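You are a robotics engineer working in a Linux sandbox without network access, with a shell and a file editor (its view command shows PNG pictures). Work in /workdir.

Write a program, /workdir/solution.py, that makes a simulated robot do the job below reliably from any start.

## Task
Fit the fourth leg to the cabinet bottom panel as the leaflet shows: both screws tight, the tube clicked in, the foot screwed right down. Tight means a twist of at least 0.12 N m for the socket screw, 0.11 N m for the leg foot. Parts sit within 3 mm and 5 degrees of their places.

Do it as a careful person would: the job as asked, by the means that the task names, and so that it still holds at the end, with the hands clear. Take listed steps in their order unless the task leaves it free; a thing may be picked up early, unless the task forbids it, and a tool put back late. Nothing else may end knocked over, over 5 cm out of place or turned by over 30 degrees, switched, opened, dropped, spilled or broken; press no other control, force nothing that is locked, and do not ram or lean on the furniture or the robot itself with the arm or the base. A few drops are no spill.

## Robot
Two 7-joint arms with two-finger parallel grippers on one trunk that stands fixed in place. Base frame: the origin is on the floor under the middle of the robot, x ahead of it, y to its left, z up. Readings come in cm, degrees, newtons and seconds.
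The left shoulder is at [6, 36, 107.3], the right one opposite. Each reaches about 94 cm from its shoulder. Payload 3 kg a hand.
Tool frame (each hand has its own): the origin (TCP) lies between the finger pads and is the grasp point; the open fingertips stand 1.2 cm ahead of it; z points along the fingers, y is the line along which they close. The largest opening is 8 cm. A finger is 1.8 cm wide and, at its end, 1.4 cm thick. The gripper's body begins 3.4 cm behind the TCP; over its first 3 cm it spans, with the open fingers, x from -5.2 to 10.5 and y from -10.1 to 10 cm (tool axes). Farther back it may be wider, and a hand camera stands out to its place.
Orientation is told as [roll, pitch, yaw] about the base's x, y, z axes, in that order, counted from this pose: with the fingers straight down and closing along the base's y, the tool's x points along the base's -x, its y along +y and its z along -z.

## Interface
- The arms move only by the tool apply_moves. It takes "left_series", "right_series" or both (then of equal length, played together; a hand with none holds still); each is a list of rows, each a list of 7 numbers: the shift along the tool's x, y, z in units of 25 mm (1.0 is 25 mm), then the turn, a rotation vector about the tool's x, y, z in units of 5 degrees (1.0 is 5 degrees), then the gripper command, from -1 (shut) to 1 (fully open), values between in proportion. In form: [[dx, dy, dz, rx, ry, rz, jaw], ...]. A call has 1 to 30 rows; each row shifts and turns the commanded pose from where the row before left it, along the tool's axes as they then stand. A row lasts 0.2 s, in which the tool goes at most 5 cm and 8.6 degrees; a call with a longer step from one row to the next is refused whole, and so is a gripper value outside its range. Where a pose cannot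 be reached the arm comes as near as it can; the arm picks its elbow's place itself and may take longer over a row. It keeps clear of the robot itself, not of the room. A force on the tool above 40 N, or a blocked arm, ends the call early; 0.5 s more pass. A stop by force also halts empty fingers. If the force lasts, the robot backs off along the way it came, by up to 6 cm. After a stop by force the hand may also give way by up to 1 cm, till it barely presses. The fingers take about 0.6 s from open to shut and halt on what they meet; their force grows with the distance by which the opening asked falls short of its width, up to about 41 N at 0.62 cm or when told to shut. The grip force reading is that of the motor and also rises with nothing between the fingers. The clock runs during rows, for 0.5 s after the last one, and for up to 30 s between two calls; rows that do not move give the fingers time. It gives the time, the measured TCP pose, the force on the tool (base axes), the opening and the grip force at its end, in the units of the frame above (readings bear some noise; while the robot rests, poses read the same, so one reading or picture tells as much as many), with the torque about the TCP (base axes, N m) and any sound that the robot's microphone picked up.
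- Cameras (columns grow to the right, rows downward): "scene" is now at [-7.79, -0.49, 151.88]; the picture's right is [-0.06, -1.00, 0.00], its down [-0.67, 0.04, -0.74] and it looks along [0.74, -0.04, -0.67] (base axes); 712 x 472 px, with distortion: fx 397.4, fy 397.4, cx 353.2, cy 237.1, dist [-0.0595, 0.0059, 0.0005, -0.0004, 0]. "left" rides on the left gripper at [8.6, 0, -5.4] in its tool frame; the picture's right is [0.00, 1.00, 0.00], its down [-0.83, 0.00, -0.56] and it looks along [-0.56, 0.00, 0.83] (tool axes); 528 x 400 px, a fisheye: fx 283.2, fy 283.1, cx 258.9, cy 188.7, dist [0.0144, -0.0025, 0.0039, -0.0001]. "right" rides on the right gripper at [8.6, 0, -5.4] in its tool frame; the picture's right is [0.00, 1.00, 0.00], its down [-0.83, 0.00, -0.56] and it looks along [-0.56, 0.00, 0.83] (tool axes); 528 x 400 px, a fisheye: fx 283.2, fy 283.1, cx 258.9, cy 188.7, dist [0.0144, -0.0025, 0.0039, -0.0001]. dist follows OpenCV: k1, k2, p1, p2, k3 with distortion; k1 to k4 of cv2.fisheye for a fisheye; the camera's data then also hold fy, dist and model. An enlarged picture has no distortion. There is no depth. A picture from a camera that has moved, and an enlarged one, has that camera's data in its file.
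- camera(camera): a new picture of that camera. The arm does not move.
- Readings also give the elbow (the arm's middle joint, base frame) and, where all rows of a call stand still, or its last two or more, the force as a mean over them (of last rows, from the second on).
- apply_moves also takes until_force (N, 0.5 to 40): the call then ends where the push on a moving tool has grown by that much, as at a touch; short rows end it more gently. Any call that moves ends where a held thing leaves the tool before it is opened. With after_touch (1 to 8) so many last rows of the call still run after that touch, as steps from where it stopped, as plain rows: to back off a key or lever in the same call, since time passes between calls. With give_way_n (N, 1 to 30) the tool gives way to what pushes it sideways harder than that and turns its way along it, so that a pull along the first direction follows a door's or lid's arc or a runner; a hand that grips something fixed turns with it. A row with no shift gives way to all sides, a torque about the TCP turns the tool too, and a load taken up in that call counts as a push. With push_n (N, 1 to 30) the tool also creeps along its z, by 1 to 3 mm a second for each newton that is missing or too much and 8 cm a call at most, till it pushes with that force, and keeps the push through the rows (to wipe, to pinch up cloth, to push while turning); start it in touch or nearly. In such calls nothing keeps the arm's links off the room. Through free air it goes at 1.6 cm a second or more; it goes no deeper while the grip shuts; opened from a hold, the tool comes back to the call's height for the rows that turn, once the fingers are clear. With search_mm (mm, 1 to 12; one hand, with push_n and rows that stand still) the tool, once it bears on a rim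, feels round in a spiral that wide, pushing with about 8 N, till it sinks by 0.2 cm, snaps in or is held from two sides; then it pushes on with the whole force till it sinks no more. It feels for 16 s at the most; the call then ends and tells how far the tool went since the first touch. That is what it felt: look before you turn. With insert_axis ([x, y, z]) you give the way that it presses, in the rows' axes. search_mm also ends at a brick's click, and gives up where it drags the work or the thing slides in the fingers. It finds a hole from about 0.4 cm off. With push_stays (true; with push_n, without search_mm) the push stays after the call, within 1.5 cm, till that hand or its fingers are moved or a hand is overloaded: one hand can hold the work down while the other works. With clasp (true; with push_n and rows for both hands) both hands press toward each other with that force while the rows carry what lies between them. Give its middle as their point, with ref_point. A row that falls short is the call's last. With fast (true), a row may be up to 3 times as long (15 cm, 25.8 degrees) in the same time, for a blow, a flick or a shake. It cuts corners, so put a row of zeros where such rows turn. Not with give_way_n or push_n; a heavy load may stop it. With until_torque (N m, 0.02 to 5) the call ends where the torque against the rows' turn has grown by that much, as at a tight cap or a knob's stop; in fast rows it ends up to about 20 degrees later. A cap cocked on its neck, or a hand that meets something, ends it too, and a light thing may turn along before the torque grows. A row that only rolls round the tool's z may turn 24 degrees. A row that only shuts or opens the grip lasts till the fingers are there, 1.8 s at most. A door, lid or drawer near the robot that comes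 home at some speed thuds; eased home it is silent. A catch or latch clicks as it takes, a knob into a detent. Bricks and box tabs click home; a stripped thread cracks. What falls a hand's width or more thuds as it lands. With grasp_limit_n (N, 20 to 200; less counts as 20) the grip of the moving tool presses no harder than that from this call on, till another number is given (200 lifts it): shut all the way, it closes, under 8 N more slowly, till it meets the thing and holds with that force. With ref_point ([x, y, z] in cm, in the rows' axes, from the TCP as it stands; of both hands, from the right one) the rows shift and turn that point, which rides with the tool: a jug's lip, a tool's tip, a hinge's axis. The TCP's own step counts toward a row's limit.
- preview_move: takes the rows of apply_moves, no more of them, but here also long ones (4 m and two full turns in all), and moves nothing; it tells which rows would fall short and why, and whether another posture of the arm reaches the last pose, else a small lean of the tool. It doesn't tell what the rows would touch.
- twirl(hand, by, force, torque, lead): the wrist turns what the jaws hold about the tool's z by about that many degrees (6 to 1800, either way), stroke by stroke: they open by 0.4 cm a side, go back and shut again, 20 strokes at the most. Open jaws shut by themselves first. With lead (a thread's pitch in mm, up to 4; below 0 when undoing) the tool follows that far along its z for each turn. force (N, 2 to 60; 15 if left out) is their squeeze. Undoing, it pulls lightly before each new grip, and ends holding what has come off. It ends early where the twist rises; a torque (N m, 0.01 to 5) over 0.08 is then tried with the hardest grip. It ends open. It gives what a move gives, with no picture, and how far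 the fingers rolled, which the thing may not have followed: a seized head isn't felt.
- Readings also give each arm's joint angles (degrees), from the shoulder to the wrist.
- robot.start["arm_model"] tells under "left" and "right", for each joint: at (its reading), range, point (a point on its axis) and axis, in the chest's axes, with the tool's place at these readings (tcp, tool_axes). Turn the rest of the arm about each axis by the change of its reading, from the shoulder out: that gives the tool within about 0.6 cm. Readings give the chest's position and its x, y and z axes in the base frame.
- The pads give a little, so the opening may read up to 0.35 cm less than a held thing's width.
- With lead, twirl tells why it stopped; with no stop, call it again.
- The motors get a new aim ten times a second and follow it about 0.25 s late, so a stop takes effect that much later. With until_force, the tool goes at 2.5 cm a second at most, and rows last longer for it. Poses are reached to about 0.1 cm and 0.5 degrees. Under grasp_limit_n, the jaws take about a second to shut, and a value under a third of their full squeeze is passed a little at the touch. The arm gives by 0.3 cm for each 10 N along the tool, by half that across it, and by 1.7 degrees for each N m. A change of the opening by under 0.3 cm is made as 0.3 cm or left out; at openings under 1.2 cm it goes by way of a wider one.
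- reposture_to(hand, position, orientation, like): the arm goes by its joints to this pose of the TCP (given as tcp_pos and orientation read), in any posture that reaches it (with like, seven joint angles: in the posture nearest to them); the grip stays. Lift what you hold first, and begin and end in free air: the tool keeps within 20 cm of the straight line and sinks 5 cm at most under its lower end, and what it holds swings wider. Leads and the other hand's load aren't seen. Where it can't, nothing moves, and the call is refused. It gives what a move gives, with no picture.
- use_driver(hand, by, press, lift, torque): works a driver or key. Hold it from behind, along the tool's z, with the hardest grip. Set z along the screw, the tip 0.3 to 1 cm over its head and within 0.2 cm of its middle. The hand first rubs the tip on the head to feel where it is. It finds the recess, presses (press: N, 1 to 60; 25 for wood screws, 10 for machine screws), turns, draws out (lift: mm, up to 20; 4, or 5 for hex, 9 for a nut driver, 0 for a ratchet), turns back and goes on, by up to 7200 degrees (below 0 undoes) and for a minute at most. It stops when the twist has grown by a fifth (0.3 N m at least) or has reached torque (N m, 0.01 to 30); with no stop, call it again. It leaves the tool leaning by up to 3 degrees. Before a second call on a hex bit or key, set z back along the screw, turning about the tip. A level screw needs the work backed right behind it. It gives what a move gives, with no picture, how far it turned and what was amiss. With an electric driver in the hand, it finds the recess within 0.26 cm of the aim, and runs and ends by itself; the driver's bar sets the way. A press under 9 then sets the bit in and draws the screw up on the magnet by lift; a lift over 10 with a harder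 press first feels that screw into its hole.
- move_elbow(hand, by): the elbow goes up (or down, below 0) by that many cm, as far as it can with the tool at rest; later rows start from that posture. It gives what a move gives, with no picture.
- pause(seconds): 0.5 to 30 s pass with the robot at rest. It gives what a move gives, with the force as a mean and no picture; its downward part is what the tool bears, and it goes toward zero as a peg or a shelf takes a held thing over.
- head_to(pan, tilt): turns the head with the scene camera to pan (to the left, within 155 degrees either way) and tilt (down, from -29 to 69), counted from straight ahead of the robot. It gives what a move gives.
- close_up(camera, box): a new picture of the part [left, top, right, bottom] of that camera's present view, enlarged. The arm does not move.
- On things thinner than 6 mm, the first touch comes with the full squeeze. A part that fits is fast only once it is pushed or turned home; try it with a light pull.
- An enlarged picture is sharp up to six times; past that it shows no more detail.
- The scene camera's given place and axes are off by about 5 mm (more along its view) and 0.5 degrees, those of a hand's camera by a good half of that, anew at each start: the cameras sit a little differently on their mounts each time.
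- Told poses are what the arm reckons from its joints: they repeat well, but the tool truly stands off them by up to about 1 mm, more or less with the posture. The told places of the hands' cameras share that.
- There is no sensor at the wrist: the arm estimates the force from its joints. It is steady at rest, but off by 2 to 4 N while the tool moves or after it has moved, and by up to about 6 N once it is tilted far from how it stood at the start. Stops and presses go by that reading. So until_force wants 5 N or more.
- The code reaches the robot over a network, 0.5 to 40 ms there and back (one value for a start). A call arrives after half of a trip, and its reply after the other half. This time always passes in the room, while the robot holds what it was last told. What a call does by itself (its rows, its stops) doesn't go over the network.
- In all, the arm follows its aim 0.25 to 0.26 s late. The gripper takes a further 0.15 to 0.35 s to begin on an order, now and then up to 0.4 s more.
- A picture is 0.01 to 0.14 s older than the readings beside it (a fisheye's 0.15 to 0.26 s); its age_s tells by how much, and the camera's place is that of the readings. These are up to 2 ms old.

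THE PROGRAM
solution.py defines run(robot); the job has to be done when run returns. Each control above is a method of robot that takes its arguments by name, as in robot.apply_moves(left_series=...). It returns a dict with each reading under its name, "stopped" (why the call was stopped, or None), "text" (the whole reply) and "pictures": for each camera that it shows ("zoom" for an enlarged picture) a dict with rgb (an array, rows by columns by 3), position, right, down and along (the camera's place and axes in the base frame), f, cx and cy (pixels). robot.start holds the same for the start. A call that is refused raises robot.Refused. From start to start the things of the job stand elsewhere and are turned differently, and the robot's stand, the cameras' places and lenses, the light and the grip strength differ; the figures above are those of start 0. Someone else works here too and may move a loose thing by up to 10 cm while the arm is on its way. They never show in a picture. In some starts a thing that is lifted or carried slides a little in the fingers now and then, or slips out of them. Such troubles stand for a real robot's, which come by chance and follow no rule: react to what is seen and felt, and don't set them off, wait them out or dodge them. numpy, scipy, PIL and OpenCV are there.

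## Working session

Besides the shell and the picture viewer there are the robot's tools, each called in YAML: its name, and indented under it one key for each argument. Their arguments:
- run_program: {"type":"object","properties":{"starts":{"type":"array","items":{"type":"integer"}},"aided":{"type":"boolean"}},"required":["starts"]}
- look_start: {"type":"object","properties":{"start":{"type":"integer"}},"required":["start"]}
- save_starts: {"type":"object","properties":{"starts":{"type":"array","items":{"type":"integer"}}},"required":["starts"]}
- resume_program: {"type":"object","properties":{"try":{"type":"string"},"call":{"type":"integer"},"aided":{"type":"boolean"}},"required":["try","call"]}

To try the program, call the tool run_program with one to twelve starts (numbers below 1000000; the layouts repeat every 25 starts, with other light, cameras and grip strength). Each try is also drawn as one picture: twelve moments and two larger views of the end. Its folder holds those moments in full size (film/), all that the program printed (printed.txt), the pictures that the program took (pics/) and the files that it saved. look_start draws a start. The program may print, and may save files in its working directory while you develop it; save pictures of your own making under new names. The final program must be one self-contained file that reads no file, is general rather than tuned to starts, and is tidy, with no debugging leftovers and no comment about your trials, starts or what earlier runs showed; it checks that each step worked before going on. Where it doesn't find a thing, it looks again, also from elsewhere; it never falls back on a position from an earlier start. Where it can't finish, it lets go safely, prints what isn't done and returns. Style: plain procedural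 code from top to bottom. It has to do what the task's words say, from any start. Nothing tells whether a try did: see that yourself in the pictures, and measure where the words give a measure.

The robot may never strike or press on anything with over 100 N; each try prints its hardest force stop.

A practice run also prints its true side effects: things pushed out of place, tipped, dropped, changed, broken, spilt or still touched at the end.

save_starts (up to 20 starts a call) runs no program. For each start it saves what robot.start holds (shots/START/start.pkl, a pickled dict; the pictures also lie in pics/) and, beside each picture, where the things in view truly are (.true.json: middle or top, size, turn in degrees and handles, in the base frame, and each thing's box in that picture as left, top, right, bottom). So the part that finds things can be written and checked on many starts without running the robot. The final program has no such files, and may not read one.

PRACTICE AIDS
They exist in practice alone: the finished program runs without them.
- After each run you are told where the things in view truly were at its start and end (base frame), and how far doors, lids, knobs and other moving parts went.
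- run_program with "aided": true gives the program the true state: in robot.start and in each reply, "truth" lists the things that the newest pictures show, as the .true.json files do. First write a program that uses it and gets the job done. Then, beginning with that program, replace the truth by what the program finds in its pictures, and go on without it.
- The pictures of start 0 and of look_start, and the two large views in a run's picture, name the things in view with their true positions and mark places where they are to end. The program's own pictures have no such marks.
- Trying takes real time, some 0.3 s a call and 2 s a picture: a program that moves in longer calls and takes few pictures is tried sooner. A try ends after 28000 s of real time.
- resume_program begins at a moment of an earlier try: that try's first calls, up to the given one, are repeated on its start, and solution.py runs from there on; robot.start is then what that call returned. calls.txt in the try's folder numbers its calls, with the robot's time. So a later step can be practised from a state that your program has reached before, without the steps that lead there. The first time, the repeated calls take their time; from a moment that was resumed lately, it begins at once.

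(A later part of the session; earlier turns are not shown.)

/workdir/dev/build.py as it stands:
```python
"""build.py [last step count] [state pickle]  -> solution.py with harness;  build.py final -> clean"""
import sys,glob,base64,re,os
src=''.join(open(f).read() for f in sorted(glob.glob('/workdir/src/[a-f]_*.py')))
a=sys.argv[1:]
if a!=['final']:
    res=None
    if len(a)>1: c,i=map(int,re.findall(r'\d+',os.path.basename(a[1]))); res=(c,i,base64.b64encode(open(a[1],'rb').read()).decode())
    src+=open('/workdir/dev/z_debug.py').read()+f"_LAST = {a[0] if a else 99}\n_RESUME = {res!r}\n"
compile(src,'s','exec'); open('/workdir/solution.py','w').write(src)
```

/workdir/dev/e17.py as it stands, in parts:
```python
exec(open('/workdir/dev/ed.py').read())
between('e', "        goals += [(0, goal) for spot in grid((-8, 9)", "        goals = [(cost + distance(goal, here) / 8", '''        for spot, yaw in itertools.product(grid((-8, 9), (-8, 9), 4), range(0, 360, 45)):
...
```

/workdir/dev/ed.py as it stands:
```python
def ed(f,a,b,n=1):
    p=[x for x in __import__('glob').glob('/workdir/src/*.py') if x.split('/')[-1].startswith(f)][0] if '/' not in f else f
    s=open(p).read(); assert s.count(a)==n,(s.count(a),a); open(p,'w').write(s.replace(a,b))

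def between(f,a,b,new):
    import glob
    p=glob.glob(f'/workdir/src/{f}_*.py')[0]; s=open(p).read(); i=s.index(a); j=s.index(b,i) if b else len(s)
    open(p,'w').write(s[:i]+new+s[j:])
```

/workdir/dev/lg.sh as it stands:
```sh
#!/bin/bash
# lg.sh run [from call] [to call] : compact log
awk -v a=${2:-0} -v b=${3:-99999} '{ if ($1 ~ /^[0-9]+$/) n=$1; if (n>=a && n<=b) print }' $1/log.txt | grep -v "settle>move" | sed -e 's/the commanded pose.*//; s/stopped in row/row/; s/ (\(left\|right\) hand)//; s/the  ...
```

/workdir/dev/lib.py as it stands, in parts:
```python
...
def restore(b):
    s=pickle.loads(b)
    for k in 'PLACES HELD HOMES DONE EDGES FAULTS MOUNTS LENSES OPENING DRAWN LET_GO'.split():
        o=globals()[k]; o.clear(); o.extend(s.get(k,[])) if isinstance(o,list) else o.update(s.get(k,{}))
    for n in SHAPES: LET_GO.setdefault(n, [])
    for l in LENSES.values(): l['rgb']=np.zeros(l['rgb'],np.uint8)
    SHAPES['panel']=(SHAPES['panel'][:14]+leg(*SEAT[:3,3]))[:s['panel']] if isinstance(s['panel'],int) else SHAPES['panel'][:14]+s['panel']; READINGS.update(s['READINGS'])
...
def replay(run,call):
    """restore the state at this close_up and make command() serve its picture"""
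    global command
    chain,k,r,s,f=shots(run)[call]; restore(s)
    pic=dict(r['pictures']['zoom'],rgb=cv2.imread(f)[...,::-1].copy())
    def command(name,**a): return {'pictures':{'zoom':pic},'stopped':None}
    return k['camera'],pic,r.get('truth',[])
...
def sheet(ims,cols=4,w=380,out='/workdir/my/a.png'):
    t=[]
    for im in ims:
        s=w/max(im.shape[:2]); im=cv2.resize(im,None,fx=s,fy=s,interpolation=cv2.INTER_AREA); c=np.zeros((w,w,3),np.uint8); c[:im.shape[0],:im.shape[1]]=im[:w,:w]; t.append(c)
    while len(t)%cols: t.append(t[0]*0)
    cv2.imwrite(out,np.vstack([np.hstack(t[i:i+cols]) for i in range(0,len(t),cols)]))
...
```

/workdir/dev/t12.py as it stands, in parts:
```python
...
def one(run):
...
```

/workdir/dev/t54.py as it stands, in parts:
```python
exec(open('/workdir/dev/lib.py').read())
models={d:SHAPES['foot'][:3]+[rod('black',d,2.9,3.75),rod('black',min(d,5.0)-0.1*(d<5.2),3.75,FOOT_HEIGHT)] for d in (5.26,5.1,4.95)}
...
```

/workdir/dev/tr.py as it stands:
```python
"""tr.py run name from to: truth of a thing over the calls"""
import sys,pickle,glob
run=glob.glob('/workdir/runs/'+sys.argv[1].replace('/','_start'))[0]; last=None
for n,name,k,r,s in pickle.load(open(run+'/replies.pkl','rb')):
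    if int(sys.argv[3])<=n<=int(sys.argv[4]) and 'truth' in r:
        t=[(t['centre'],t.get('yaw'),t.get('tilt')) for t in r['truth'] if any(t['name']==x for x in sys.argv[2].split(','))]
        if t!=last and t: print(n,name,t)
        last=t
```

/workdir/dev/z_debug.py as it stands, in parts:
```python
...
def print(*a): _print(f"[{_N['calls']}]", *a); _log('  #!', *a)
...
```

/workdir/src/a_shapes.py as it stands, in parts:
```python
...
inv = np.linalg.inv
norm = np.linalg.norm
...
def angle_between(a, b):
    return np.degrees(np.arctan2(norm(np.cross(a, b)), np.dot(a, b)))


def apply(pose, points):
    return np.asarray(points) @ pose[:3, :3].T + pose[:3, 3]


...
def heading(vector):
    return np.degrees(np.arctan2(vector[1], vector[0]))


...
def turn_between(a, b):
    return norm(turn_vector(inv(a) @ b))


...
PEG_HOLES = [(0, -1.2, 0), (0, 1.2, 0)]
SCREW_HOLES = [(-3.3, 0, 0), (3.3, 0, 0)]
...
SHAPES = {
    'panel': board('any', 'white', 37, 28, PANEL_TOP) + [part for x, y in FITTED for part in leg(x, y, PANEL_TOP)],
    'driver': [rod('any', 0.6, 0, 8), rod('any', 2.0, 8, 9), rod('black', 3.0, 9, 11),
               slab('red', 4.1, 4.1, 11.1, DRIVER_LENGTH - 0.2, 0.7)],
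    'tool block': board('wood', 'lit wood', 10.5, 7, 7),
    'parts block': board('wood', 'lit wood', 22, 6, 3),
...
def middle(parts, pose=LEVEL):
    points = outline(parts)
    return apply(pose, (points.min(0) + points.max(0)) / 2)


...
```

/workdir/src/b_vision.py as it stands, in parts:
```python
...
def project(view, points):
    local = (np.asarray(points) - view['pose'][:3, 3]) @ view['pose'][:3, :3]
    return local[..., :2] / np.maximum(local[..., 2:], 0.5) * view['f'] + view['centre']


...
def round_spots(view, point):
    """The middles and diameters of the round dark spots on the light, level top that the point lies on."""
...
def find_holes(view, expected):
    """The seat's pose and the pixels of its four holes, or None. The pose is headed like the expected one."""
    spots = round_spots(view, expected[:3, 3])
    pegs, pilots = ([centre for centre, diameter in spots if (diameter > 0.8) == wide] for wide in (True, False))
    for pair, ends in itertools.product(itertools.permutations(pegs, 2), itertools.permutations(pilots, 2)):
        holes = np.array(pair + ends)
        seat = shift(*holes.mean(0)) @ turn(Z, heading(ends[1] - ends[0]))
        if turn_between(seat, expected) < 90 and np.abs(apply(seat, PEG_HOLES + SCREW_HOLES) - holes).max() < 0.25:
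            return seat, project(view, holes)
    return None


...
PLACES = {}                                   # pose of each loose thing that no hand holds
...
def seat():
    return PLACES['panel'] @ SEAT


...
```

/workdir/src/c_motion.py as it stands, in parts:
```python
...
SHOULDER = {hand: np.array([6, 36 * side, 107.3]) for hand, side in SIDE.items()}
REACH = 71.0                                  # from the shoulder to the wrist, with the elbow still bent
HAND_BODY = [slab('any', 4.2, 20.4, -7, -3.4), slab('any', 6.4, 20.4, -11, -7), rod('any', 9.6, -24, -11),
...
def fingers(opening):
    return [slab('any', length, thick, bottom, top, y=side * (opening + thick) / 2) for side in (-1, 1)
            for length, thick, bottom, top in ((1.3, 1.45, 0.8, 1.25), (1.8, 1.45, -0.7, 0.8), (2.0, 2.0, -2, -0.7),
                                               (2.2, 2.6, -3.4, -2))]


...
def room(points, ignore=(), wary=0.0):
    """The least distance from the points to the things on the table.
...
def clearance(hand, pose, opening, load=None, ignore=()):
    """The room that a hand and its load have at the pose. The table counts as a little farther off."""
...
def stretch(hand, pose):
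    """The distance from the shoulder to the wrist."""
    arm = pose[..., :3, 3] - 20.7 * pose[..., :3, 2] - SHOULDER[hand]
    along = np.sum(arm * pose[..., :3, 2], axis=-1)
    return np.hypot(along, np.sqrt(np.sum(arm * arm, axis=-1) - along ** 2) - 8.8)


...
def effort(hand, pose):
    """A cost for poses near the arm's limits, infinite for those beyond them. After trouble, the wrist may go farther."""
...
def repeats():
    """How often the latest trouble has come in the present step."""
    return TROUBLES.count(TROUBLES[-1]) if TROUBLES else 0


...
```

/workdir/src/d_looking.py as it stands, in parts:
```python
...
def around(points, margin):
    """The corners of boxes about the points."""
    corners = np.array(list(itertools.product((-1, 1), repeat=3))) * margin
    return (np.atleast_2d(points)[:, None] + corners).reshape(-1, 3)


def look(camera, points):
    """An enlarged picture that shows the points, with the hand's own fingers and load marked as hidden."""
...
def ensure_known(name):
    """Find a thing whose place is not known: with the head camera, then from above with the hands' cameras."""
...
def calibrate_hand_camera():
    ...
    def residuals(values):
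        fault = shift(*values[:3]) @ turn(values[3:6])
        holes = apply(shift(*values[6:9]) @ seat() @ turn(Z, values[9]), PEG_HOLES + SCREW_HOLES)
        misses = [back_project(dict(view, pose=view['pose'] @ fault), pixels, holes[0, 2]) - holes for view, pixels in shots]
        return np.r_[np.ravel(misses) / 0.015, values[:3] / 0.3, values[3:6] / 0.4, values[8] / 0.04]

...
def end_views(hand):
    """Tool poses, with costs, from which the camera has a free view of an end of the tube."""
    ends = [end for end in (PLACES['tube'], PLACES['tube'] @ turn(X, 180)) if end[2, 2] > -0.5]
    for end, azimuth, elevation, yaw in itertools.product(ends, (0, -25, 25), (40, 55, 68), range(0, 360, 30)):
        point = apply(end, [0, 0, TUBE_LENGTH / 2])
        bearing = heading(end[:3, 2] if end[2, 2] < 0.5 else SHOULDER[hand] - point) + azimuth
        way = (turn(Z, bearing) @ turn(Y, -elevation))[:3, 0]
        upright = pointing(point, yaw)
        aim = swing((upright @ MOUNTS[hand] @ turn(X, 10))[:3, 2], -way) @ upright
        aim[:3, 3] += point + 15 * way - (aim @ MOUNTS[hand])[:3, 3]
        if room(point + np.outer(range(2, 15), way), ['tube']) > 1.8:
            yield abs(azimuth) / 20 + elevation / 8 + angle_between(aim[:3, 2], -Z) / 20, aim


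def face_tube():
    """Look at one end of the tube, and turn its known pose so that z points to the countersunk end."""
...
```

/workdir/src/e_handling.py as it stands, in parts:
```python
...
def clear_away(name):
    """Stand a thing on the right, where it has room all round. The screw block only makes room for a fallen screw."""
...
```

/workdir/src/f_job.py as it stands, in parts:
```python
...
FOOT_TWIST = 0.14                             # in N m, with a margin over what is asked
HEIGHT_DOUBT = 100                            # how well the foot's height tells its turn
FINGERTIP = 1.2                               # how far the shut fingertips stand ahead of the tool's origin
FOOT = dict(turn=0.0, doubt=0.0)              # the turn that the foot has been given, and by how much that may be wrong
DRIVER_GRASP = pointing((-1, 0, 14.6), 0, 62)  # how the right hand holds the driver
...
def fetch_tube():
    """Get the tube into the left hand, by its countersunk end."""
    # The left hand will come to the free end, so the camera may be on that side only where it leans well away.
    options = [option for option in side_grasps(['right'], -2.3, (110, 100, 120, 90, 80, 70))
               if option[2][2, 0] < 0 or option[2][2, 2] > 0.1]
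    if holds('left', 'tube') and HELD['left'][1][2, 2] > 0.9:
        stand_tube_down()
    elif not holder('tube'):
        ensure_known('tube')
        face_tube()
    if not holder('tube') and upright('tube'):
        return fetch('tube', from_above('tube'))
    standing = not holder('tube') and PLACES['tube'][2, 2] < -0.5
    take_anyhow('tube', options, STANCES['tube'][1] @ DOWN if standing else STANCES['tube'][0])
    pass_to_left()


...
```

```bash
cd /workdir; cat > dev/t55.py <<'E'
exec(open('/workdir/dev/lib.py').read())
ims=[]
for run,call in (('061/180',15),('061/180',19),('061/184',44),('061/184',48)):
    cam,pic,tr=replay(run,call)
    view=look('left', around(seat()[:3,3],[6.5,6.5,0]))
    sp=round_spots(view,seat()[:3,3])
    print(run,call,[(apply(inv(seat()),c).round(2),round(d,2)) for c,d in sp], view['pose'][:3,3])
    im=pic['rgb'][...,::-1].copy()
    im[view['hidden']]//=2
    for c,d in sp: cv2.circle(im,tuple(project(view,c).astype(int)),4,(0,0,255),-1)
    ims.append(im)
sheet(ims,2,560)
E
python3 dev/t55.py
```

```text
061/180 15 [(array([0.27, 1.24, 0.  ]), np.float64(0.99)), (array([-2.87,  0.1 ,  0.  ]), np.float64(0.54)), (array([3.41, 0.1 , 0.  ]), np.float64(0.55)), (array([ 0.27, -1.04,  0.  ]), np.float64(1.0))] [67.35 14.22 98.18]
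061/180 19 [(array([-0.12,  0.59,  0.  ]), np.float64(0.93)), (array([-3.09, -0.49,  0.  ]), np.float64(0.53)), (array([ 2.85, -0.49,  0.  ]), np.float64(0.5)), (array([-0.12, -1.57,  0.  ]), np.float64(0.93))] [64.73 17.81 86.16]
061/184 44 [(array([2.98, 0.22, 0.  ]), np.float64(0.6)), (array([-0.47, -1.04,  0.  ]), np.float64(1.1)), (array([-3.91,  0.21,  0.  ]), np.float64(0.6)), (array([-0.47,  1.47,  0.  ]), np.float64(1.1))] [75.21 35.64 98.33]
061/184 48 [(array([ 3.52, -0.55,  0.  ]), np.float64(0.63)), (array([-0.11, -1.85,  0.  ]), np.float64(1.16)), (array([-3.72, -0.52,  0.  ]), np.float64(0.63)), (array([-0.11,  0.78,  0.  ]), np.float64(1.16))] [72.59 39.23 86.26]
```

```bash
cd /workdir; W=150 dev/lg.sh runs/061_start177 252 264 | grep -v "outline share" | head -24; cat > dev/t56.py <<'E'
exec(open('/workdir/dev/lib.py').read())
f=glob.glob('/workdir/runs/061_start177/state_*_8.pkl')[0]; restore(open(f,'rb').read())
for n,p in PLACES.items(): print(n,middle(SHAPES[n],p),heading(p[:3,0]),heading(p[:3,2]))
o=list(end_views('right')); print(len(o))
for c,p in sorted(o,key=lambda x:x[0])[:60:3]: print(round(c,1),p[:3,3],p[:3,2],round(effort('right',p),1),round(stretch('right',p),1),round(clearance('right',p,8),1))
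E
python3 dev/t56.py; for s in 179 181 185; do grep -B12 "did not get hold" runs/061_start$s/log.txt | grep "foot err\|grip" | cut -c1-150; done
```

```text
253 t385 return_driver>move R [ 88.14 -24.17 94.58] [ 1 -62 1] F[ 0 -2 -3] w4.19 j[-42 -30 -23 62] |stopped: row 14: TOUCH; 
254 t405 return_driver>feel_for_hole R [ 88.3 -23.52 89.19] [ 0 -62 1] F[-3 -4 3] w4.19 j[-42 -22 -24 58] |the right tool went since the first touch: 
255 t406 return_driver>move R [ 88.35 -23.51 89.19] [ 0 -62 1] F[-1 -2 -4] w4.19 j[-42 -21 -24 58] |stopped: row 1: TOUCH; 
256 t408 return_driver>release>set_opening R [ 88.47 -23.5 89.17] [ 0 -62 1] F[-1 -2 -2] w7.98 j[-42 -21 -24 58]
257 t409 return_driver>release>move R [ 83.18 -23.63 91.93] [ 0 -62 1] F[ 0 -2 -1] w7.98 j[-47 -18 -31 55]
259 t413 return_driver>park>travel R [ 39.82 -54.84 103.9 ] [0 0 2] F[ 3 -1 0] w7.98 j[ 39 24 60 -50]
260 t415 return_driver>park>reposture reposture_to R [ 39.98 -54.98 103.95] [0 0 1] F[1 0 3] w7.98 j[ 0 0 56 -31]
#STEP click the tube in call 260
 #! Trouble: the right hand finds no place to go to
261 t415 recover>survey>look close_up
 #! Trouble: the right hand finds no place to go to
262 t415 recover>survey>look close_up
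 #! Trouble: the right hand finds no place to go to
263 t415 recover>survey>look close_up
 #! Trouble: the right hand finds no place to go to
#STEP put the parts block back call 263
#STEP put the panel back call 263
tool block [ 90.24 -24.02  77.5 ] 89.97228931490176 0.0
parts block [ 70.29 -29.18  75.5 ] 88.06559834474007 0.0
screw block [69.52 -8.48 75.5 ] 74.46400808974708 0.0
foot [ 60.35 -39.95  76.5 ] 25.414673287826783 25.414673287826776
tube [ 79.7  -20.19  75.7 ] -2.4529292729263124 -2.4529292729263132
screwdriver [ 59.09 -16.85  75.04] 78.16356499511315 78.16356499511315
panel [73.53 29.81 80.1 ] 92.64706132978003 0.0
driver [ 89.18 -24.18  85.5 ] 0.9266479262071811 0.0
0
  # seen foot err [0.07 0.   0.05] tilt 0.0/0 yaw 55.9
344 t510 set_foot>fetch_foot>fetch>take>grip>settle>move  L [65.38 -0.04 80.96] [  0   0 -30] F[ 0 -2  0] w7.44 j[ 7 -7 44  5]
345 t512 set_foot>fetch_foot>fetch>take>grip>move  L [65.4   0.02 77.84] [  0   0 -30] F[ 0 -1  1] w7.44 j[ 7 -7 42  5]
346 t514 set_foot>fetch_foot>fetch>take>grip>set_opening  L [65.41  0.06 77.86] [  0   0 -30] F[0 0 0] w0.0 j[ 6 -8 42  6]
347 t515 set_foot>fetch_foot>fetch>take>grip>set_opening  L [65.41  0.06 77.85] [  0   0 -30] F[ 0 -1  0] w7.37 j[ 6 -8 42  6]
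348 t516 set_foot>fetch_foot>fetch>take>grip>move  L [65.32  0.01 82.96] [  0   0 -30] F[0 0 0] w7.37 j[ 7 -7 45  5]
  # seen foot err [-0.06  0.09  0.05] tilt 0.0/0 yaw 1.4
308 t426 set_foot>fetch_foot>fetch>take>grip>settle>move  L [ 59.92 -18.    80.78] [   0    0 -137] F[0 0 2] w7.46 j[ 16 -16  56 -85]
309 t427 set_foot>fetch_foot>fetch>take>grip>settle>move  L [ 59.93 -17.99  80.94] [   0    0 -138] F[ 1 -1  1] w7.46 j[ 16 -16  56 -85]
310 t428 set_foot>fetch_foot>fetch>take>grip>move  L [ 59.96 -17.97  77.96] [   0    0 -138] F[0 0 0] w7.46 j[ 15 -17  56 -85]
311 t430 set_foot>fetch_foot>fetch>take>grip>set_opening  L [ 59.97 -17.97  77.96] [   0    0 -138] F[0 0 0] w0.0 j[ 15 -17  56 -85]
312 t431 set_foot>fetch_foot>fetch>take>grip>set_opening  L [ 59.97 -17.97  77.96] [   0    0 -138] F[ 0 -1  2] w7.36 j[ 15 -17  56 -86]
313 t432 set_foot>fetch_foot>fetch>take>grip>move  L [ 59.88 -18.03  82.88] [   0    0 -138] F[0 0 0] w7.36 j[ 16 -16  57 -85]
  # seen foot err [-0.01  0.09  0.05] tilt 0.0/0 yaw 13.0
315 t458 set_foot>fetch_foot>fetch>take>grip>settle>move  L [66.72  7.5  81.01] [ 0  0 35] F[ 0 -1  2] w7.42 j[ 21 -22  43  73]
316 t459 set_foot>fetch_foot>fetch>take>grip>settle>move  L [66.65  7.67 80.85] [ 0  0 35] F[ 2 -1  1] w7.42 j[ 21 -22  42  74]
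317 t461 set_foot>fetch_foot>fetch>take>grip>move  L [66.74  7.52 79.3 ] [ 0  0 35] F[ 2 -2  2] w7.4 j[ 20 -22  42  74] |stopped: stopped in row 6 (le
318 t462 set_foot>fetch_foot>fetch>take>grip>move  L [66.6   7.74 82.83] [ 0  0 35] F[ 0 -2  0] w7.42 j[ 22 -20  44  72]
```

```bash
cd /workdir; python3 dev/tr.py 061/179 "leg foot" 325 372 | cut -c1-120; echo; python3 dev/tr.py 061/181 "leg foot" 296 316 | cut -c1-120; echo; python3 dev/tr.py 061/185 "leg foot" 305 322 | cut -c1-120; for s in 174 175 176 178 179 181 182 183 185; do echo $s $(grep -h "# shown\|# length" runs/061_start$s/log.txt | cut -c4-60) $(grep -c "heard: pop" runs/061_start$s/log.txt); done
```

```text
325 preview_move [([59.5, -24.4, 76.0], -19.0, 0)]
329 apply_moves [([59.5, -24.5, 76.1], -19.0, 0)]
330 apply_moves [([62.7, -24.5, 80.0], -19.0, 0)]
331 preview_move [([62.6, -24.5, 80.0], -19.0, 0)]
332 apply_moves [([65.2, 0.1, 78.2], -25.0, 1)]
333 apply_moves [([65.4, 0.0, 76.1], -26.0, 0)]
334 apply_moves [([65.3, 0.0, 76.0], -26.0, 0)]
344 apply_moves [([70.2, 2.1, 76.2], -28.0, 24)]
345 apply_moves [([71.1, 2.5, 75.9], -43.0, 60)]
367 apply_moves [([68.4, 0.4, 75.8], -33.0, 60)]

296 preview_move [([60.0, -18.1, 76.0], -94.0, 0)]
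308 apply_moves [([62.5, -25.9, 76.0], -95.0, 0)]
309 apply_moves [([62.6, -26.6, 76.0], -95.0, 0)]

305 apply_moves [([66.7, 7.5, 76.1], -23.0, 1)]
306 apply_moves [([66.7, 7.5, 76.0], -23.0, 0)]
315 apply_moves [([62.5, 12.9, 76.1], -25.0, 1)]
316 apply_moves [([62.5, 12.9, 76.0], -25.0, 0)]
317 apply_moves [([62.4, 12.9, 76.0], -25.0, 0)]
174 length [ 0. 0. 19.8] length [-0.39 -0.08 19.8 ] length [-0.45 -0.1 19.8 ] length [-0.41 -0.08 19.8 ] shown 1392 count 1433 0
175 length [ 0. 0. 19.8] length [-0.52 -0.04 19.79] length [-0.56 -0.02 19.79] length [-0.49 -0.06 19.8 ] shown 1388 count 1439 0
176 length [ 0. 0. 19.8] length [ 0.34 -0.06 19.8 ] length [ 0.36 0. 19.8 ] length [ 0.4 -0.06 19.8 ] shown 1316 count 1435 0
178 length [ 0. 0. 19.8] length [ 0.14 0.1 19.8 ] length [ 0.12 0.1 19.8 ] length [ 0.1 -0. 19.8] shown 1380 count 1433 0
179 length [ 0. 0. 19.8] length [-0.62 -0.06 19.79] length [-0.64 -0.08 19.79] length [-0.64 -0.06 19.79] shown 1370 count 1435 0
181 length [ 0. -0. 19.8] length [ 0.04 0.12 19.8 ] length [ 0.04 0.08 19.8 ] length [ 0.12 -0. 19.8 ] shown 1484 count 1433 0
182 length [ 0. 0. 19.8] length [-0.04 -0.06 19.8 ] length [-0.06 -0.04 19.8 ] length [-0. -0.06 19.8 ] shown 1353 count 1434 0
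183 length [ 0. -0. 19.8] length [ 0.08 -0.06 19.8 ] length [ 0.06 -0.06 19.8 ] length [ 0.08 -0.08 19.8 ] shown 1335 count 1437 0
185 length [ 0. 0. 19.8] length [-0.44 -0.02 19.8 ] length [-0.39 -0. 19.8 ] length [-0.48 -0. 19.8 ] shown 1328 count 1430 0
```

```bash
cd /workdir; cat > /tmp/e3.py <<'E'
exec(open('/workdir/dev/ed.py').read())
ed('b', '''    """The seat's pose and the pixels of its four holes, or None. The pose is headed like the expected one."""
''', '''    """The seat's pose and the pixels of its four holes, or None. The pose is headed like the expected one.

    The holes' pattern may show too large or too small, as the camera's distance is not exactly known.
    """
''')
ed('b', '''        if turn_between(seat, expected) < 90 and np.abs(apply(seat, PEG_HOLES + SCREW_HOLES) - holes).max() < 0.25:
''', '''        size = norm(ends[1] - ends[0]) / np.ptp(SCREW_HOLES)
        pattern = apply(seat, size * np.array(PEG_HOLES + SCREW_HOLES))
        if turn_between(seat, expected) < 90 and abs(size - 1) < 0.25 and np.abs(pattern - holes).max() < 0.25:
''')
ed('d', "values[:3] / 0.3, values[3:6] / 0.4", "values[:3] / (0.3, 0.3, 0.6), values[3:6] / 0.4")
ed('d', '''        if room(point + np.outer(range(2, 15), way), ['tube']) > 1.8:
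            yield abs(azimuth) / 20 + elevation / 8 + angle_between(aim[:3, 2], -Z) / 20, aim
''', '''        space = room(point + np.outer(range(2, 15), way), ['tube'])
        if space > 1.4:
            yield abs(azimuth) / 20 + elevation / 8 + angle_between(aim[:3, 2], -Z) / 20 + 15 * max(1.8 - space, 0), aim
''')
ed('f', '''        ensure_known('tube')
        face_tube()
''', '''        ensure_known('tube')
        if repeats() > 1:
            clear_away('tube')
        face_tube()
''')
ed('f', "HEIGHT_DOUBT = 100 ", "HEIGHT_DOUBT = 130 ")
ed('f', "FINGERTIP = 1.2                               # how far the shut fingertips stand ahead of the tool's origin\n", "")
ed('c', "REACH = 71.0 ", "FINGERTIP = 1.25                              # how far the fingertips stand ahead of the tool's origin\nREACH = 71.0 ")
ed('c', "((1.3, 1.45, 0.8, 1.25), (1.8, 1.45, -0.7, 0.8), (2.0, 2.0, -2, -0.7),\n                                               (2.2, 2.6, -3.4, -2))]", "((1.3, 1.45, 0.8, FINGERTIP), (1.8, 1.45, -0.7, 0.8),\n                                               (2.0, 2.0, -2, -0.7), (2.2, 2.6, -3.4, -2))]")
E
python3 /tmp/e3.py; python3 dev/t56.py | tail -n +9 | head -8; grep -h "# fault" runs/05[0-4]*/log.txt runs/061*/log.txt | awk '{print $3,$4,$5,$6}' | tr -d '[]' | python3 -c "
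import sys,numpy as np
a=np.array([[float(x) for x in l.split()[:3]] for l in sys.stdin]); print(len(a),a.std(0),abs(a).max(0))"; python3 dev/build.py 99
```

```text
36
10.1 [ 78.77 -19.8   83.86] [-0.04 -0.01 -1.  ] 0.0 66.6 3.0
10.5 [ 78.2  -22.45  83.68] [ 0.01  0.18 -0.98] 0.0 64.0 3.0
10.7 [ 79.   -20.82  83.74] [-0.07  0.13 -0.99] 0.0 66.7 2.2
11.0 [ 76.53 -24.55  83.04] [ 0.13  0.32 -0.94] 0.0 59.6 1.7
11.2 [ 78.58 -23.47  83.17] [-0.03  0.32 -0.95] 0.0 64.8 2.6
11.5 [ 74.05 -25.56  82.06] [ 0.31  0.39 -0.86] 0.0 54.2 1.7
11.7 [ 76.94 -25.59  82.24] [ 0.09  0.47 -0.88] 0.0 60.8 1.1
22 [0.14671964 0.18427712 0.37119446] [0.29 0.53 1.07]
```

run_program:
  starts: [177,180,184,186,187,188,189,190,191,192,193,194]
  aided: true

```text
start 177: the program ran to its end; ended at 764 s after 455 calls; force stops 0; side effects: none; picture: runs/062_start177/film.png
truly, at the start (base frame, cm): cabinet bottom panel middle [84.5, 25.3, 80.1], turned 92.0 degrees; leg socket middle [70.3, -23.0, 77.8], turned -91.0 degrees; socket screw middle [70.2, -6.0, 77.2], turned 75.0 degrees; socket screw middle [68.9, -10.9, 77.2], turned 75.0 degrees; leg tube middle [79.8, -19.9, 75.7], turned -36.0 degrees; leg foot middle [61.9, -32.6, 76.0], turned -15.0 degrees; screw block middle [69.5, -8.5, 75.5], turned -105.0 degrees; leg parts block middle [70.2, -29.0, 75.5], turned -91.0 degrees; electric cross screwdriver middle [89.4, -24.0, 89.9], turned -90.0 degrees; way bar (green end pushed in: it drives in; red: o middle [88.9, -24.0, 84.8], slid to 0.5 (shut -0.5, open 0.5); cross screwdriver middle [63.5, 11.4, 75.5], turned -99.0 degrees; electric cross screwdriver shaft middle [89.5, -24.0, 79.5], turned to 0.0 degrees (shut 0.0, open 360.0); tool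 block middle [89.5, -24.0, 77.5], turned -90.0 degrees
truly, at the end (base frame, cm): cabinet bottom panel middle [84.5, 26.1, 80.1], turned 91.0 degrees; leg socket middle [93.3, 38.3, 76.7], turned -89.0 degrees; socket screw middle [93.2, 41.6, 75.7], turned 151.0 degrees; socket screw middle [93.3, 35.0, 75.7], turned 151.0 degrees; leg tube middle [93.3, 38.3, 80.2], turned -90.0 degrees; leg foot middle [93.3, 38.3, 84.2], turned 13.0 degrees
truly, parts that move: way bar (green end pushed in: it drives in; red: o slides from -5 (shut) to 5 (open) mm: 5 at the start, 5 to 5 on the way, 5 at the end; electric cross screwdriver shaft turns from 0 (shut) to 360 (open) degrees: 0 at the start, -4719 to 0 on the way, -4719 at the end
[455] The leg is fitted.

start 180: the program ran to its end; ended at 632 s after 387 calls; force stops 0; side effects: none; picture: runs/062_start180/film.png
truly, at the start (base frame, cm): cabinet bottom panel middle [83.3, 30.8, 80.1], turned -93.0 degrees; leg socket middle [68.1, -5.9, 77.8], turned -98.0 degrees; socket screw middle [76.9, -4.9, 77.2], turned 116.0 degrees; socket screw middle [79.0, -9.4, 77.2], turned 116.0 degrees; leg tube middle [80.1, -23.0, 75.7], turned 156.0 degrees; leg foot middle [67.6, -26.8, 76.0], turned 48.0 degrees; leg parts block middle [67.3, -11.9, 75.5], turned -98.0 degrees; cross screwdriver middle [62.7, 31.5, 75.5], turned -95.0 degrees; screw block middle [78.0, -7.2, 75.5], turned -64.0 degrees; electric cross screwdriver middle [89.4, -14.0, 89.9], turned -90.0 degrees; way bar (green end pushed in: it drives in; red: o middle [88.9, -14.0, 84.8], slid to 0.5 (shut -0.5, open 0.5); electric cross screwdriver shaft middle [89.5, -14.0, 79.5], turned to 0.0 degrees (shut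 0.0, open 360.0); tool block middle [89.5, -14.0, 77.5], turned -90.0 degrees
truly, at the end (base frame, cm): cabinet bottom panel middle [83.2, 30.8, 80.1], turned -93.0 degrees; leg socket middle [73.6, 19.3, 76.7], turned -93.0 degrees; socket screw middle [73.4, 16.0, 75.7], turned 132.0 degrees; socket screw middle [73.8, 22.6, 75.7], turned 149.0 degrees; leg tube middle [73.6, 19.3, 80.2], turned -121.0 degrees; leg foot middle [73.6, 19.3, 84.2], turned 93.0 degrees; cross screwdriver middle [62.7, 31.5, 75.5], turned -95.0 degrees
truly, parts that move: way bar (green end pushed in: it drives in; red: o slides from -5 (shut) to 5 (open) mm: 5 at the start, 5 to 5 on the way, 5 at the end; electric cross screwdriver shaft turns from 0 (shut) to 360 (open) degrees: 0 at the start, -5025.1 to 0 on the way, -5025.1 at the end
[387] The leg is fitted.

start 184: the program ran to its end; ended at 916 s after 556 calls; force stops 0; side effects: none; picture: runs/062_start184/film.png
truly, at the start (base frame, cm): cabinet bottom panel middle [82.6, 17.6, 80.1], turned 82.0 degrees; leg socket middle [72.5, -11.8, 77.8], turned -100.0 degrees; socket screw middle [81.1, -7.4, 77.2], turned 87.0 degrees; socket screw middle [80.8, -12.4, 77.2], turned 87.0 degrees; leg tube middle [77.9, -22.0, 75.7], turned -53.0 degrees; leg foot middle [60.4, -17.6, 76.0], turned 50.0 degrees; cross screwdriver middle [60.9, 28.4, 75.5], turned -98.0 degrees; leg parts block middle [71.4, -17.7, 75.5], turned -100.0 degrees; electric cross screwdriver middle [89.4, -14.0, 89.9], turned -90.0 degrees; way bar (green end pushed in: it drives in; red: o middle [88.9, -14.0, 84.8], slid to 0.5 (shut -0.5, open 0.5); screw block middle [80.9, -9.9, 75.5], turned -93.0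 degrees; electric cross screwdriver shaft middle [89.5, -14.0, 79.5], turned to 0.0 degrees (shut 0.0, open 360.0); tool block middle [89.5, -14.0, 77.5], turned -90.0 degrees
truly, at the end (base frame, cm): cabinet bottom panel middle [82.2, 17.7, 80.1], turned 81.0 degrees; leg socket middle [93.0, 28.1, 76.7], turned -99.0 degrees; socket screw middle [93.5, 31.4, 75.7], turned -12.0 degrees; leg tube middle [93.0, 28.1, 80.2], turned -31.0 degrees; leg foot middle [93.0, 28.1, 84.2], turned 39.0 degrees; cross screwdriver middle [60.1, 28.9, 75.5], turned -98.0 degrees
truly, parts that move: way bar (green end pushed in: it drives in; red: o slides from -5 (shut) to 5 (open) mm: 5 at the start, 5 to 5 on the way, 5 at the end; electric cross screwdriver shaft turns from 0 (shut) to 360 (open) degrees: 0 at the start, -5282.6 to 0 on the way, -5282.6 at the end
[96] Trouble: the screw block slipped out of the right hand
[260] Trouble: the screw block slipped out of the right hand
[533] Trouble: the screwdriver slipped out of the left hand
[556] The leg is fitted.

start 186: the program ran to its end; ended at 814 s after 469 calls; force stops 0; side effects: none; picture: runs/062_start186/film.png
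truly, at the start (base frame, cm): cabinet bottom panel middle [82.2, 23.6, 80.1], turned -85.0 degrees; leg socket middle [68.2, -12.5, 77.8], turned -102.0 degrees; socket screw middle [79.9, -6.5, 77.2], turned 72.0 degrees; socket screw middle [78.4, -11.3, 77.2], turned 72.0 degrees; leg tube middle [83.0, -27.2, 75.7], turned -94.0 degrees; leg foot middle [71.6, -29.4, 75.8], turned -23.0 degrees; cross screwdriver middle [61.6, 26.5, 75.5], turned -95.0 degrees; leg parts block middle [67.0, -18.4, 75.5], turned -102.0 degrees; electric cross screwdriver middle [89.4, -14.0, 89.9], turned -90.0 degrees; screw block middle [79.1, -8.9, 75.5], turned -108.0 degrees; way bar (green end pushed in: it drives in; red: o middle [88.9, -14.0, 84.8], slid to 0.5 (shut -0.5, open 0.5)
truly, at the end (base frame, cm): cabinet bottom panel middle [82.2, 23.6, 80.1], turned -85.0 degrees; leg socket middle [74.3, 10.9, 76.7], turned -85.0 degrees; socket screw middle [74.6, 7.6, 75.7], turned 153.0 degrees; socket screw middle [74.0, 14.2, 75.7], turned 141.0 degrees; leg tube middle [74.3, 10.9, 80.2], turned 106.0 degrees; leg foot middle [74.3, 10.9, 84.2], turned -9.0 degrees
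truly, parts that move: way bar (green end pushed in: it drives in; red: o slides from -5 (shut) to 5 (open) mm: 5 at the start, 5 to 5 on the way, 5 at the end; electric cross screwdriver shaft turns from 0 (shut) to 360 (open) degrees: 0 at the start, -5153.7 to 0 on the way, -5153.7 at the end
[278] Trouble: the right hand did not get hold of the tube
[469] The leg is fitted.

start 187: the program ran to its end; ended at 618 s after 381 calls; force stops 0; side effects: none; picture: runs/062_start187/film.png
truly, at the start (base frame, cm): cabinet bottom panel middle [83.4, 22.9, 80.1], turned -99.0 degrees; leg socket middle [64.2, -12.8, 77.8], turned -102.0 degrees; socket screw middle [78.2, -3.7, 77.2], turned 77.0 degrees; socket screw middle [77.0, -8.6, 77.2], turned 77.0 degrees; leg tube middle [79.5, -18.9, 75.7], turned 38.0 degrees; leg foot middle [75.4, -27.3, 76.0], turned -168.0 degrees; leg parts block middle [62.9, -18.6, 75.5], turned -102.0 degrees; cross screwdriver middle [60.8, 31.8, 75.5], turned -80.0 degrees; electric cross screwdriver middle [89.4, -14.0, 89.9], turned -90.0 degrees; way bar (green end pushed in: it drives in; red: o middle [88.9, -14.0, 84.8], slid to 0.5 (shut -0.5, open 0.5); screw block middle [77.6, -6.1, 75.5], turned -103.0 degrees; electric cross screwdriver shaft middle [89.5, -14.0, 79.5], turned to 0.0 degrees (shut 0.0, open 360.0); tool block middle [89.5, -14.0, 77.5], turned -90.0 degrees
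truly, at the end (base frame, cm): cabinet bottom panel middle [83.4, 22.8, 80.1], turned -99.0 degrees; leg socket middle [72.7, 12.3, 76.7], turned -98.0 degrees; socket screw middle [72.2, 9.0, 75.7], turned -175.0 degrees; socket screw middle [73.2, 15.5, 75.7], turned 139.0 degrees; leg tube middle [72.7, 12.3, 80.2], turned -89.0 degrees; leg foot middle [72.7, 12.3, 84.2], turned -162.0 degrees; cross screwdriver middle [60.8, 31.8, 75.5], turned -80.0 degrees
truly, parts that move: way bar (green end pushed in: it drives in; red: o slides from -5 (shut) to 5 (open) mm: 5 at the start, 5 to 5 on the way, 5 at the end; electric cross screwdriver shaft turns from 0 (shut) to 360 (open) degrees: 0 at the start, -5490.9 to 0 on the way, -5490.9 at the end
[381] The leg is fitted.

start 188: the program ran to its end; ended at 612 s after 450 calls; force stops 0; side effects: lg foot on the floor; picture: runs/062_start188/film.png
truly, at the start (base frame, cm): cabinet bottom panel middle [83.8, 24.2, 80.1], turned -80.0 degrees; leg socket middle [64.3, -4.6, 77.8], turned -100.0 degrees; socket screw middle [76.7, -1.3, 77.2], turned 78.0 degrees; socket screw middle [75.6, -6.2, 77.2], turned 78.0 degrees; leg tube middle [79.1, -28.4, 75.7], turned 25.0 degrees; leg foot middle [58.0, -13.0, 76.1], turned -63.0 degrees; leg parts block middle [63.2, -10.5, 75.5], turned -100.0 degrees; electric cross screwdriver middle [89.4, -14.0, 89.9], turned -90.0 degrees; way bar (green end pushed in: it drives in; red: o middle [88.9, -14.0, 84.8], slid to 0.5 (shut -0.5, open 0.5); cross screwdriver middle [62.1, 19.7, 75.5], turned -94.0 degrees; electric cross screwdriver shaft middle [89.5, -14.0, 79.5], turned to 0.0 degrees (shut 0.0, open 360.0); screw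 block middle [76.1, -3.7, 75.5], turned -102.0 degrees; tool block middle [89.5, -14.0, 77.5], turned -90.0 degrees
truly, at the end (base frame, cm): cabinet bottom panel middle [84.0, 24.7, 80.1], turned -80.0 degrees; leg socket middle [77.3, 11.3, 76.7], turned -80.0 degrees; socket screw middle [77.8, 8.0, 75.7], turned 142.0 degrees; socket screw middle [76.7, 14.5, 75.7], turned 159.0 degrees; leg tube middle [77.3, 11.3, 80.2], turned -61.0 degrees; leg foot middle [43.8, -9.6, 1.9], turned -83.0 degrees
truly, parts that move: way bar (green end pushed in: it drives in; red: o slides from -5 (shut) to 5 (open) mm: 5 at the start, 5 to 5 on the way, 5 at the end; electric cross screwdriver shaft turns from 0 (shut) to 360 (open) degrees: 0 at the start, -5206.5 to 0 on the way, -5206.5 at the end
[329] Trouble: the foot is not where it was
[352] Trouble: the foot is not to be found
[374] Trouble: the foot is not to be found
[397] Trouble: the foot is not to be found
[419] Trouble: the foot is not to be found
[450] Not done: stand the foot on its thread; screw the foot down

start 189: the program ran to its end; ended at 699 s after 420 calls; force stops 0; side effects: none; picture: runs/062_start189/film.png
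truly, at the start (base frame, cm): cabinet bottom panel middle [83.7, 18.3, 80.1], turned -86.0 degrees; leg socket middle [62.0, -12.5, 77.8], turned -69.0 degrees; socket screw middle [78.3, -7.1, 77.2], turned 81.0 degrees; socket screw middle [77.4, -12.0, 77.2], turned 81.0 degrees; leg tube middle [76.6, -23.5, 75.7], turned -143.0 degrees; leg foot middle [64.1, -32.0, 76.0], turned 17.0 degrees; cross screwdriver middle [60.9, 20.4, 75.5], turned -86.0 degrees; leg parts block middle [64.1, -18.1, 75.5], turned -69.0 degrees; electric cross screwdriver middle [89.4, -14.0, 89.9], turned -90.0 degrees; way bar (green end pushed in: it drives in; red: o middle [88.9, -14.0, 84.8], slid to 0.5 (shut -0.5, open 0.5); screw block middle [77.9, -9.5, 75.5], turned -99.0 degrees
truly, at the end (base frame, cm): cabinet bottom panel middle [83.7, 18.6, 80.1], turned -85.0 degrees; leg socket middle [75.7, 5.9, 76.7], turned 95.0 degrees; socket screw middle [76.0, 2.6, 75.7], turned 154.0 degrees; socket screw middle [75.5, 9.1, 75.7], turned 142.0 degrees; leg tube middle [75.7, 5.9, 80.2], turned 18.0 degrees; leg foot middle [75.7, 5.9, 84.2], turned 34.0 degrees
truly, parts that move: way bar (green end pushed in: it drives in; red: o slides from -5 (shut) to 5 (open) mm: 5 at the start, 5 to 5 on the way, 5 at the end; electric cross screwdriver shaft turns from 0 (shut) to 360 (open) degrees: 0 at the start, -4890.3 to 0 on the way, -4890.3 at the end
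[277] Trouble: the tube has been moved
[420] The leg is fitted.

start 190: the program ran to its end; ended at 1344 s after 696 calls; force stops 0; side effects: none; picture: runs/062_start190/film.png
truly, at the start (base frame, cm): cabinet bottom panel middle [82.0, 24.9, 80.1], turned 91.0 degrees; leg socket middle [68.9, -6.3, 77.8], turned -94.0 degrees; socket screw middle [79.7, -2.5, 77.2], turned 78.0 degrees; socket screw middle [78.7, -7.4, 77.2], turned 78.0 degrees; leg tube middle [80.7, -15.8, 77.7], turned 59.0 degrees; leg foot middle [72.9, -19.9, 75.8], turned -156.0 degrees; cross screwdriver middle [59.1, 30.1, 75.5], turned -92.0 degrees
truly, at the end (base frame, cm): cabinet bottom panel middle [82.2, 25.0, 80.1], turned 91.0 degrees; leg socket middle [91.0, 37.2, 76.7], turned -89.0 degrees; leg tube middle [91.0, 37.2, 80.2], turned -164.0 degrees; leg foot middle [91.0, 37.2, 84.2], turned 175.0 degrees; cross screwdriver middle [58.4, 30.7, 75.3], turned -89.0 degrees
truly, parts that move: way bar (green end pushed in: it drives in; red: o slides from -5 (shut) to 5 (open) mm: 5 at the start, 5 to 5 on the way, 5 at the end; electric cross screwdriver shaft turns from 0 (shut) to 360 (open) degrees: 0 at the start, -5279 to 0 on the way, -5279 at the end
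[174] Trouble: the screw block slipped out of the right hand
[175] Trouble: stopped in row 1 (right hand): the held thing left the tool; the commanded pose is now the measured one
[331] Trouble: the tube slipped out of the left hand
[345] Trouble: no hand can move the tube
[367] Trouble: the tube had to be pushed into the open
[386] Trouble: stopped in row 24 (left hand): the arm was blocked (forearm on something outside); the commanded pose is now the measured one
[396] Trouble: no hand can move the tube
[402] Trouble: stopped in row 21 (left hand): the arm was blocked; the commanded pose is now the measured one
[421] Trouble: stopped in row 2 (left hand): the arm was blocked; the commanded pose is now the measured one
[444] Trouble: stopped in row 2 (left hand): the arm was blocked (forearm on something outside); the commanded pose is now the measured one
[550] Trouble: the left hand did not get hold of the foot
[572] Trouble: the foot slipped out of the left hand
[659] Trouble: the screwdriver slipped out of the left hand
[675] Trouble: the screwdriver slipped out of the left hand
[696] The leg is fitted.

start 191: the program ran to its end; ended at 847 s after 494 calls; force stops 0; side effects: none; picture: runs/062_start191/film.png
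truly, at the start (base frame, cm): cabinet bottom panel middle [84.4, 19.3, 80.1], turned 99.0 degrees; leg socket middle [64.8, -12.1, 77.8], turned -100.0 degrees; leg tube middle [80.5, -41.6, 75.7], turned 145.0 degrees; leg foot middle [69.4, -42.4, 76.0], turned 93.0 degrees; leg parts block middle [63.8, -18.1, 75.5], turned -100.0 degrees; cross screwdriver middle [61.8, 9.4, 75.5], turned -91.0 degrees
truly, at the end (base frame, cm): cabinet bottom panel middle [84.6, 20.4, 80.1], turned 100.0 degrees; leg socket middle [91.4, 33.8, 76.7], turned -80.0 degrees; leg tube middle [91.4, 33.8, 80.2], turned -105.0 degrees; leg foot middle [91.4, 33.8, 84.2], turned 89.0 degrees
truly, parts that move: electric cross screwdriver shaft turns from 0 (shut) to 360 (open) degrees: 0 at the start, -4959.3 to 0 on the way, -4959.3 at the end; way bar (green end pushed in: it drives in; red: o slides from -5 (shut) to 5 (open) mm: 5 at the start, 5 to 5 on the way, 5 at the end
[321] Trouble: the left hand did not get hold of the tube
[334] Trouble: the tube has been moved
[494] The leg is fitted.

start 192: the program ran to its end; ended at 630 s after 378 calls; force stops 0; side effects: none; picture: runs/062_start192/film.png
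truly, at the start (base frame, cm): cabinet bottom panel middle [82.1, 17.4, 80.1], turned -97.0 degrees; leg socket middle [67.6, -19.6, 77.8], turned -103.0 degrees; socket screw middle [79.5, -11.2, 77.2], turned 100.0 degrees; socket screw middle [80.4, -16.2, 77.2], turned 100.0 degrees; leg tube middle [82.6, -31.2, 75.7], turned 169.0 degrees; leg foot middle [64.7, -39.2, 75.8], turned 25.0 degrees; cross screwdriver middle [61.6, 22.0, 75.5], turned -96.0 degrees; leg parts block middle [66.2, -25.5, 75.5], turned -103.0 degrees; electric cross screwdriver middle [89.4, -19.0, 89.9], turned -90.0 degrees; way bar (green end pushed in: it drives in; red: o middle [88.9, -19.0, 84.8], slid to 0.5 (shut -0.5, open 0.5); screw block middle [79.9, -13.7, 75.5], turned -80.0 degrees; electric cross screwdriver shaft middle [89.5, -19.0, 79.5], turned to 0.0 degrees (shut 0.0, open 360.0); tool block middle [89.5, -19.0, 77.5], turned -90.0 degrees
truly, at the end (base frame, cm): cabinet bottom panel middle [82.2, 17.4, 80.1], turned -97.0 degrees; leg socket middle [71.9, 6.5, 76.7], turned -97.0 degrees; socket screw middle [71.5, 3.2, 75.7], turned 171.0 degrees; socket screw middle [72.3, 9.8, 75.7], turned -169.0 degrees; leg tube middle [71.9, 6.5, 80.2], turned -54.0 degrees; leg foot middle [71.9, 6.5, 84.2], turned 107.0 degrees
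truly, parts that move: way bar (green end pushed in: it drives in; red: o slides from -5 (shut) to 5 (open) mm: 5 at the start, 5 to 5 on the way, 5 at the end; electric cross screwdriver shaft turns from 0 (shut) to 360 (open) degrees: 0 at the start, -5289.6 to 0 on the way, -5289.6 at the end
[378] The leg is fitted.

start 193: the program ran to its end; ended at 669 s after 390 calls; force stops 0; side effects: none; picture: runs/062_start193/film.png
truly, at the start (base frame, cm): cabinet bottom panel middle [84.0, 18.5, 80.1], turned -100.0 degrees; leg socket middle [62.2, -9.7, 77.8], turned -80.0 degrees; socket screw middle [74.6, -6.6, 77.2], turned 91.0 degrees; socket screw middle [74.7, -11.6, 77.2], turned 91.0 degrees; leg tube middle [72.5, -26.3, 75.7], turned -129.0 degrees; leg foot middle [66.2, -29.1, 76.0], turned 83.0 degrees; cross screwdriver middle [60.3, 20.6, 75.5], turned -87.0 degrees; leg parts block middle [63.2, -15.6, 75.5], turned -80.0 degrees; screw block middle [74.6, -9.1, 75.5], turned -89.0 degrees; electric cross screwdriver middle [89.4, -19.0, 89.9], turned -90.0 degrees; way bar (green end pushed in: it drives in; red: o middle [88.9, -19.0, 84.8], slid to 0.5 (shut -0.5, open 0.5)
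truly, at the end (base frame, cm): cabinet bottom panel middle [83.9, 18.5, 80.1], turned -100.0 degrees; leg socket middle [72.9, 8.3, 76.7], turned 80.0 degrees; socket screw middle [72.4, 5.0, 75.7], turned 157.0 degrees; socket screw middle [73.5, 11.5, 75.7], turned 170.0 degrees; leg tube middle [72.9, 8.3, 80.2], turned -58.0 degrees; leg foot middle [72.9, 8.3, 84.2], turned 77.0 degrees
truly, parts that move: way bar (green end pushed in: it drives in; red: o slides from -5 (shut) to 5 (open) mm: 5 at the start, 5 to 5 on the way, 5 at the end; electric cross screwdriver shaft turns from 0 (shut) to 360 (open) degrees: 0 at the start, -8465.2 to 0 on the way, -8465.2 at the end
[390] The leg is fitted.

start 194: the program ran to its end; ended at 717 s after 430 calls; force stops 0; side effects: none; picture: runs/062_start194/film.png
truly, at the start (base frame, cm): cabinet bottom panel middle [83.3, 22.6, 80.1], turned 80.0 degrees; leg socket middle [69.0, -11.0, 77.8], turned -90.0 degrees; socket screw middle [78.2, -3.1, 77.2], turned 83.0 degrees; socket screw middle [77.6, -8.1, 77.2], turned 83.0 degrees; leg tube middle [79.9, -16.1, 75.7], turned -30.0 degrees; leg foot middle [61.0, -28.4, 76.0], turned -122.0 degrees; cross screwdriver middle [62.3, 36.3, 75.5], turned -92.0 degrees; leg parts block middle [69.0, -17.0, 75.5], turned -90.0 degrees; electric cross screwdriver middle [89.4, -14.0, 89.9], turned -90.0 degrees; way bar (green end pushed in: it drives in; red: o middle [88.9, -14.0, 84.8], slid to 0.5 (shut -0.5, open 0.5); screw block middle [77.9, -5.6, 75.5], turned -97.0 degrees; electric cross screwdriver shaft middle [89.5, -14.0, 79.5], turned to 0.0 degrees (shut 0.0, open 360.0); tool block middle [89.5, -14.0, 77.5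], turned -90.0 degrees
truly, at the end (base frame, cm): cabinet bottom panel middle [83.7, 22.8, 80.1], turned 80.0 degrees; leg socket middle [94.7, 33.0, 76.7], turned -100.0 degrees; socket screw middle [95.2, 36.3, 75.7], turned 173.0 degrees; socket screw middle [94.1, 29.8, 75.7], turned 170.0 degrees; leg tube middle [94.7, 33.0, 80.2], turned -62.0 degrees; leg foot middle [94.7, 33.0, 84.2], turned -119.0 degrees; cross screwdriver middle [62.3, 36.5, 75.5], turned -91.0 degrees
truly, parts that move: way bar (green end pushed in: it drives in; red: o slides from -5 (shut) to 5 (open) mm: 5 at the start, 5 to 5 on the way, 5 at the end; electric cross screwdriver shaft turns from 0 (shut) to 360 (open) degrees: 0 at the start, -4750.2 to 0 on the way, -4750.2 at the end
[430] The leg is fitted.
```

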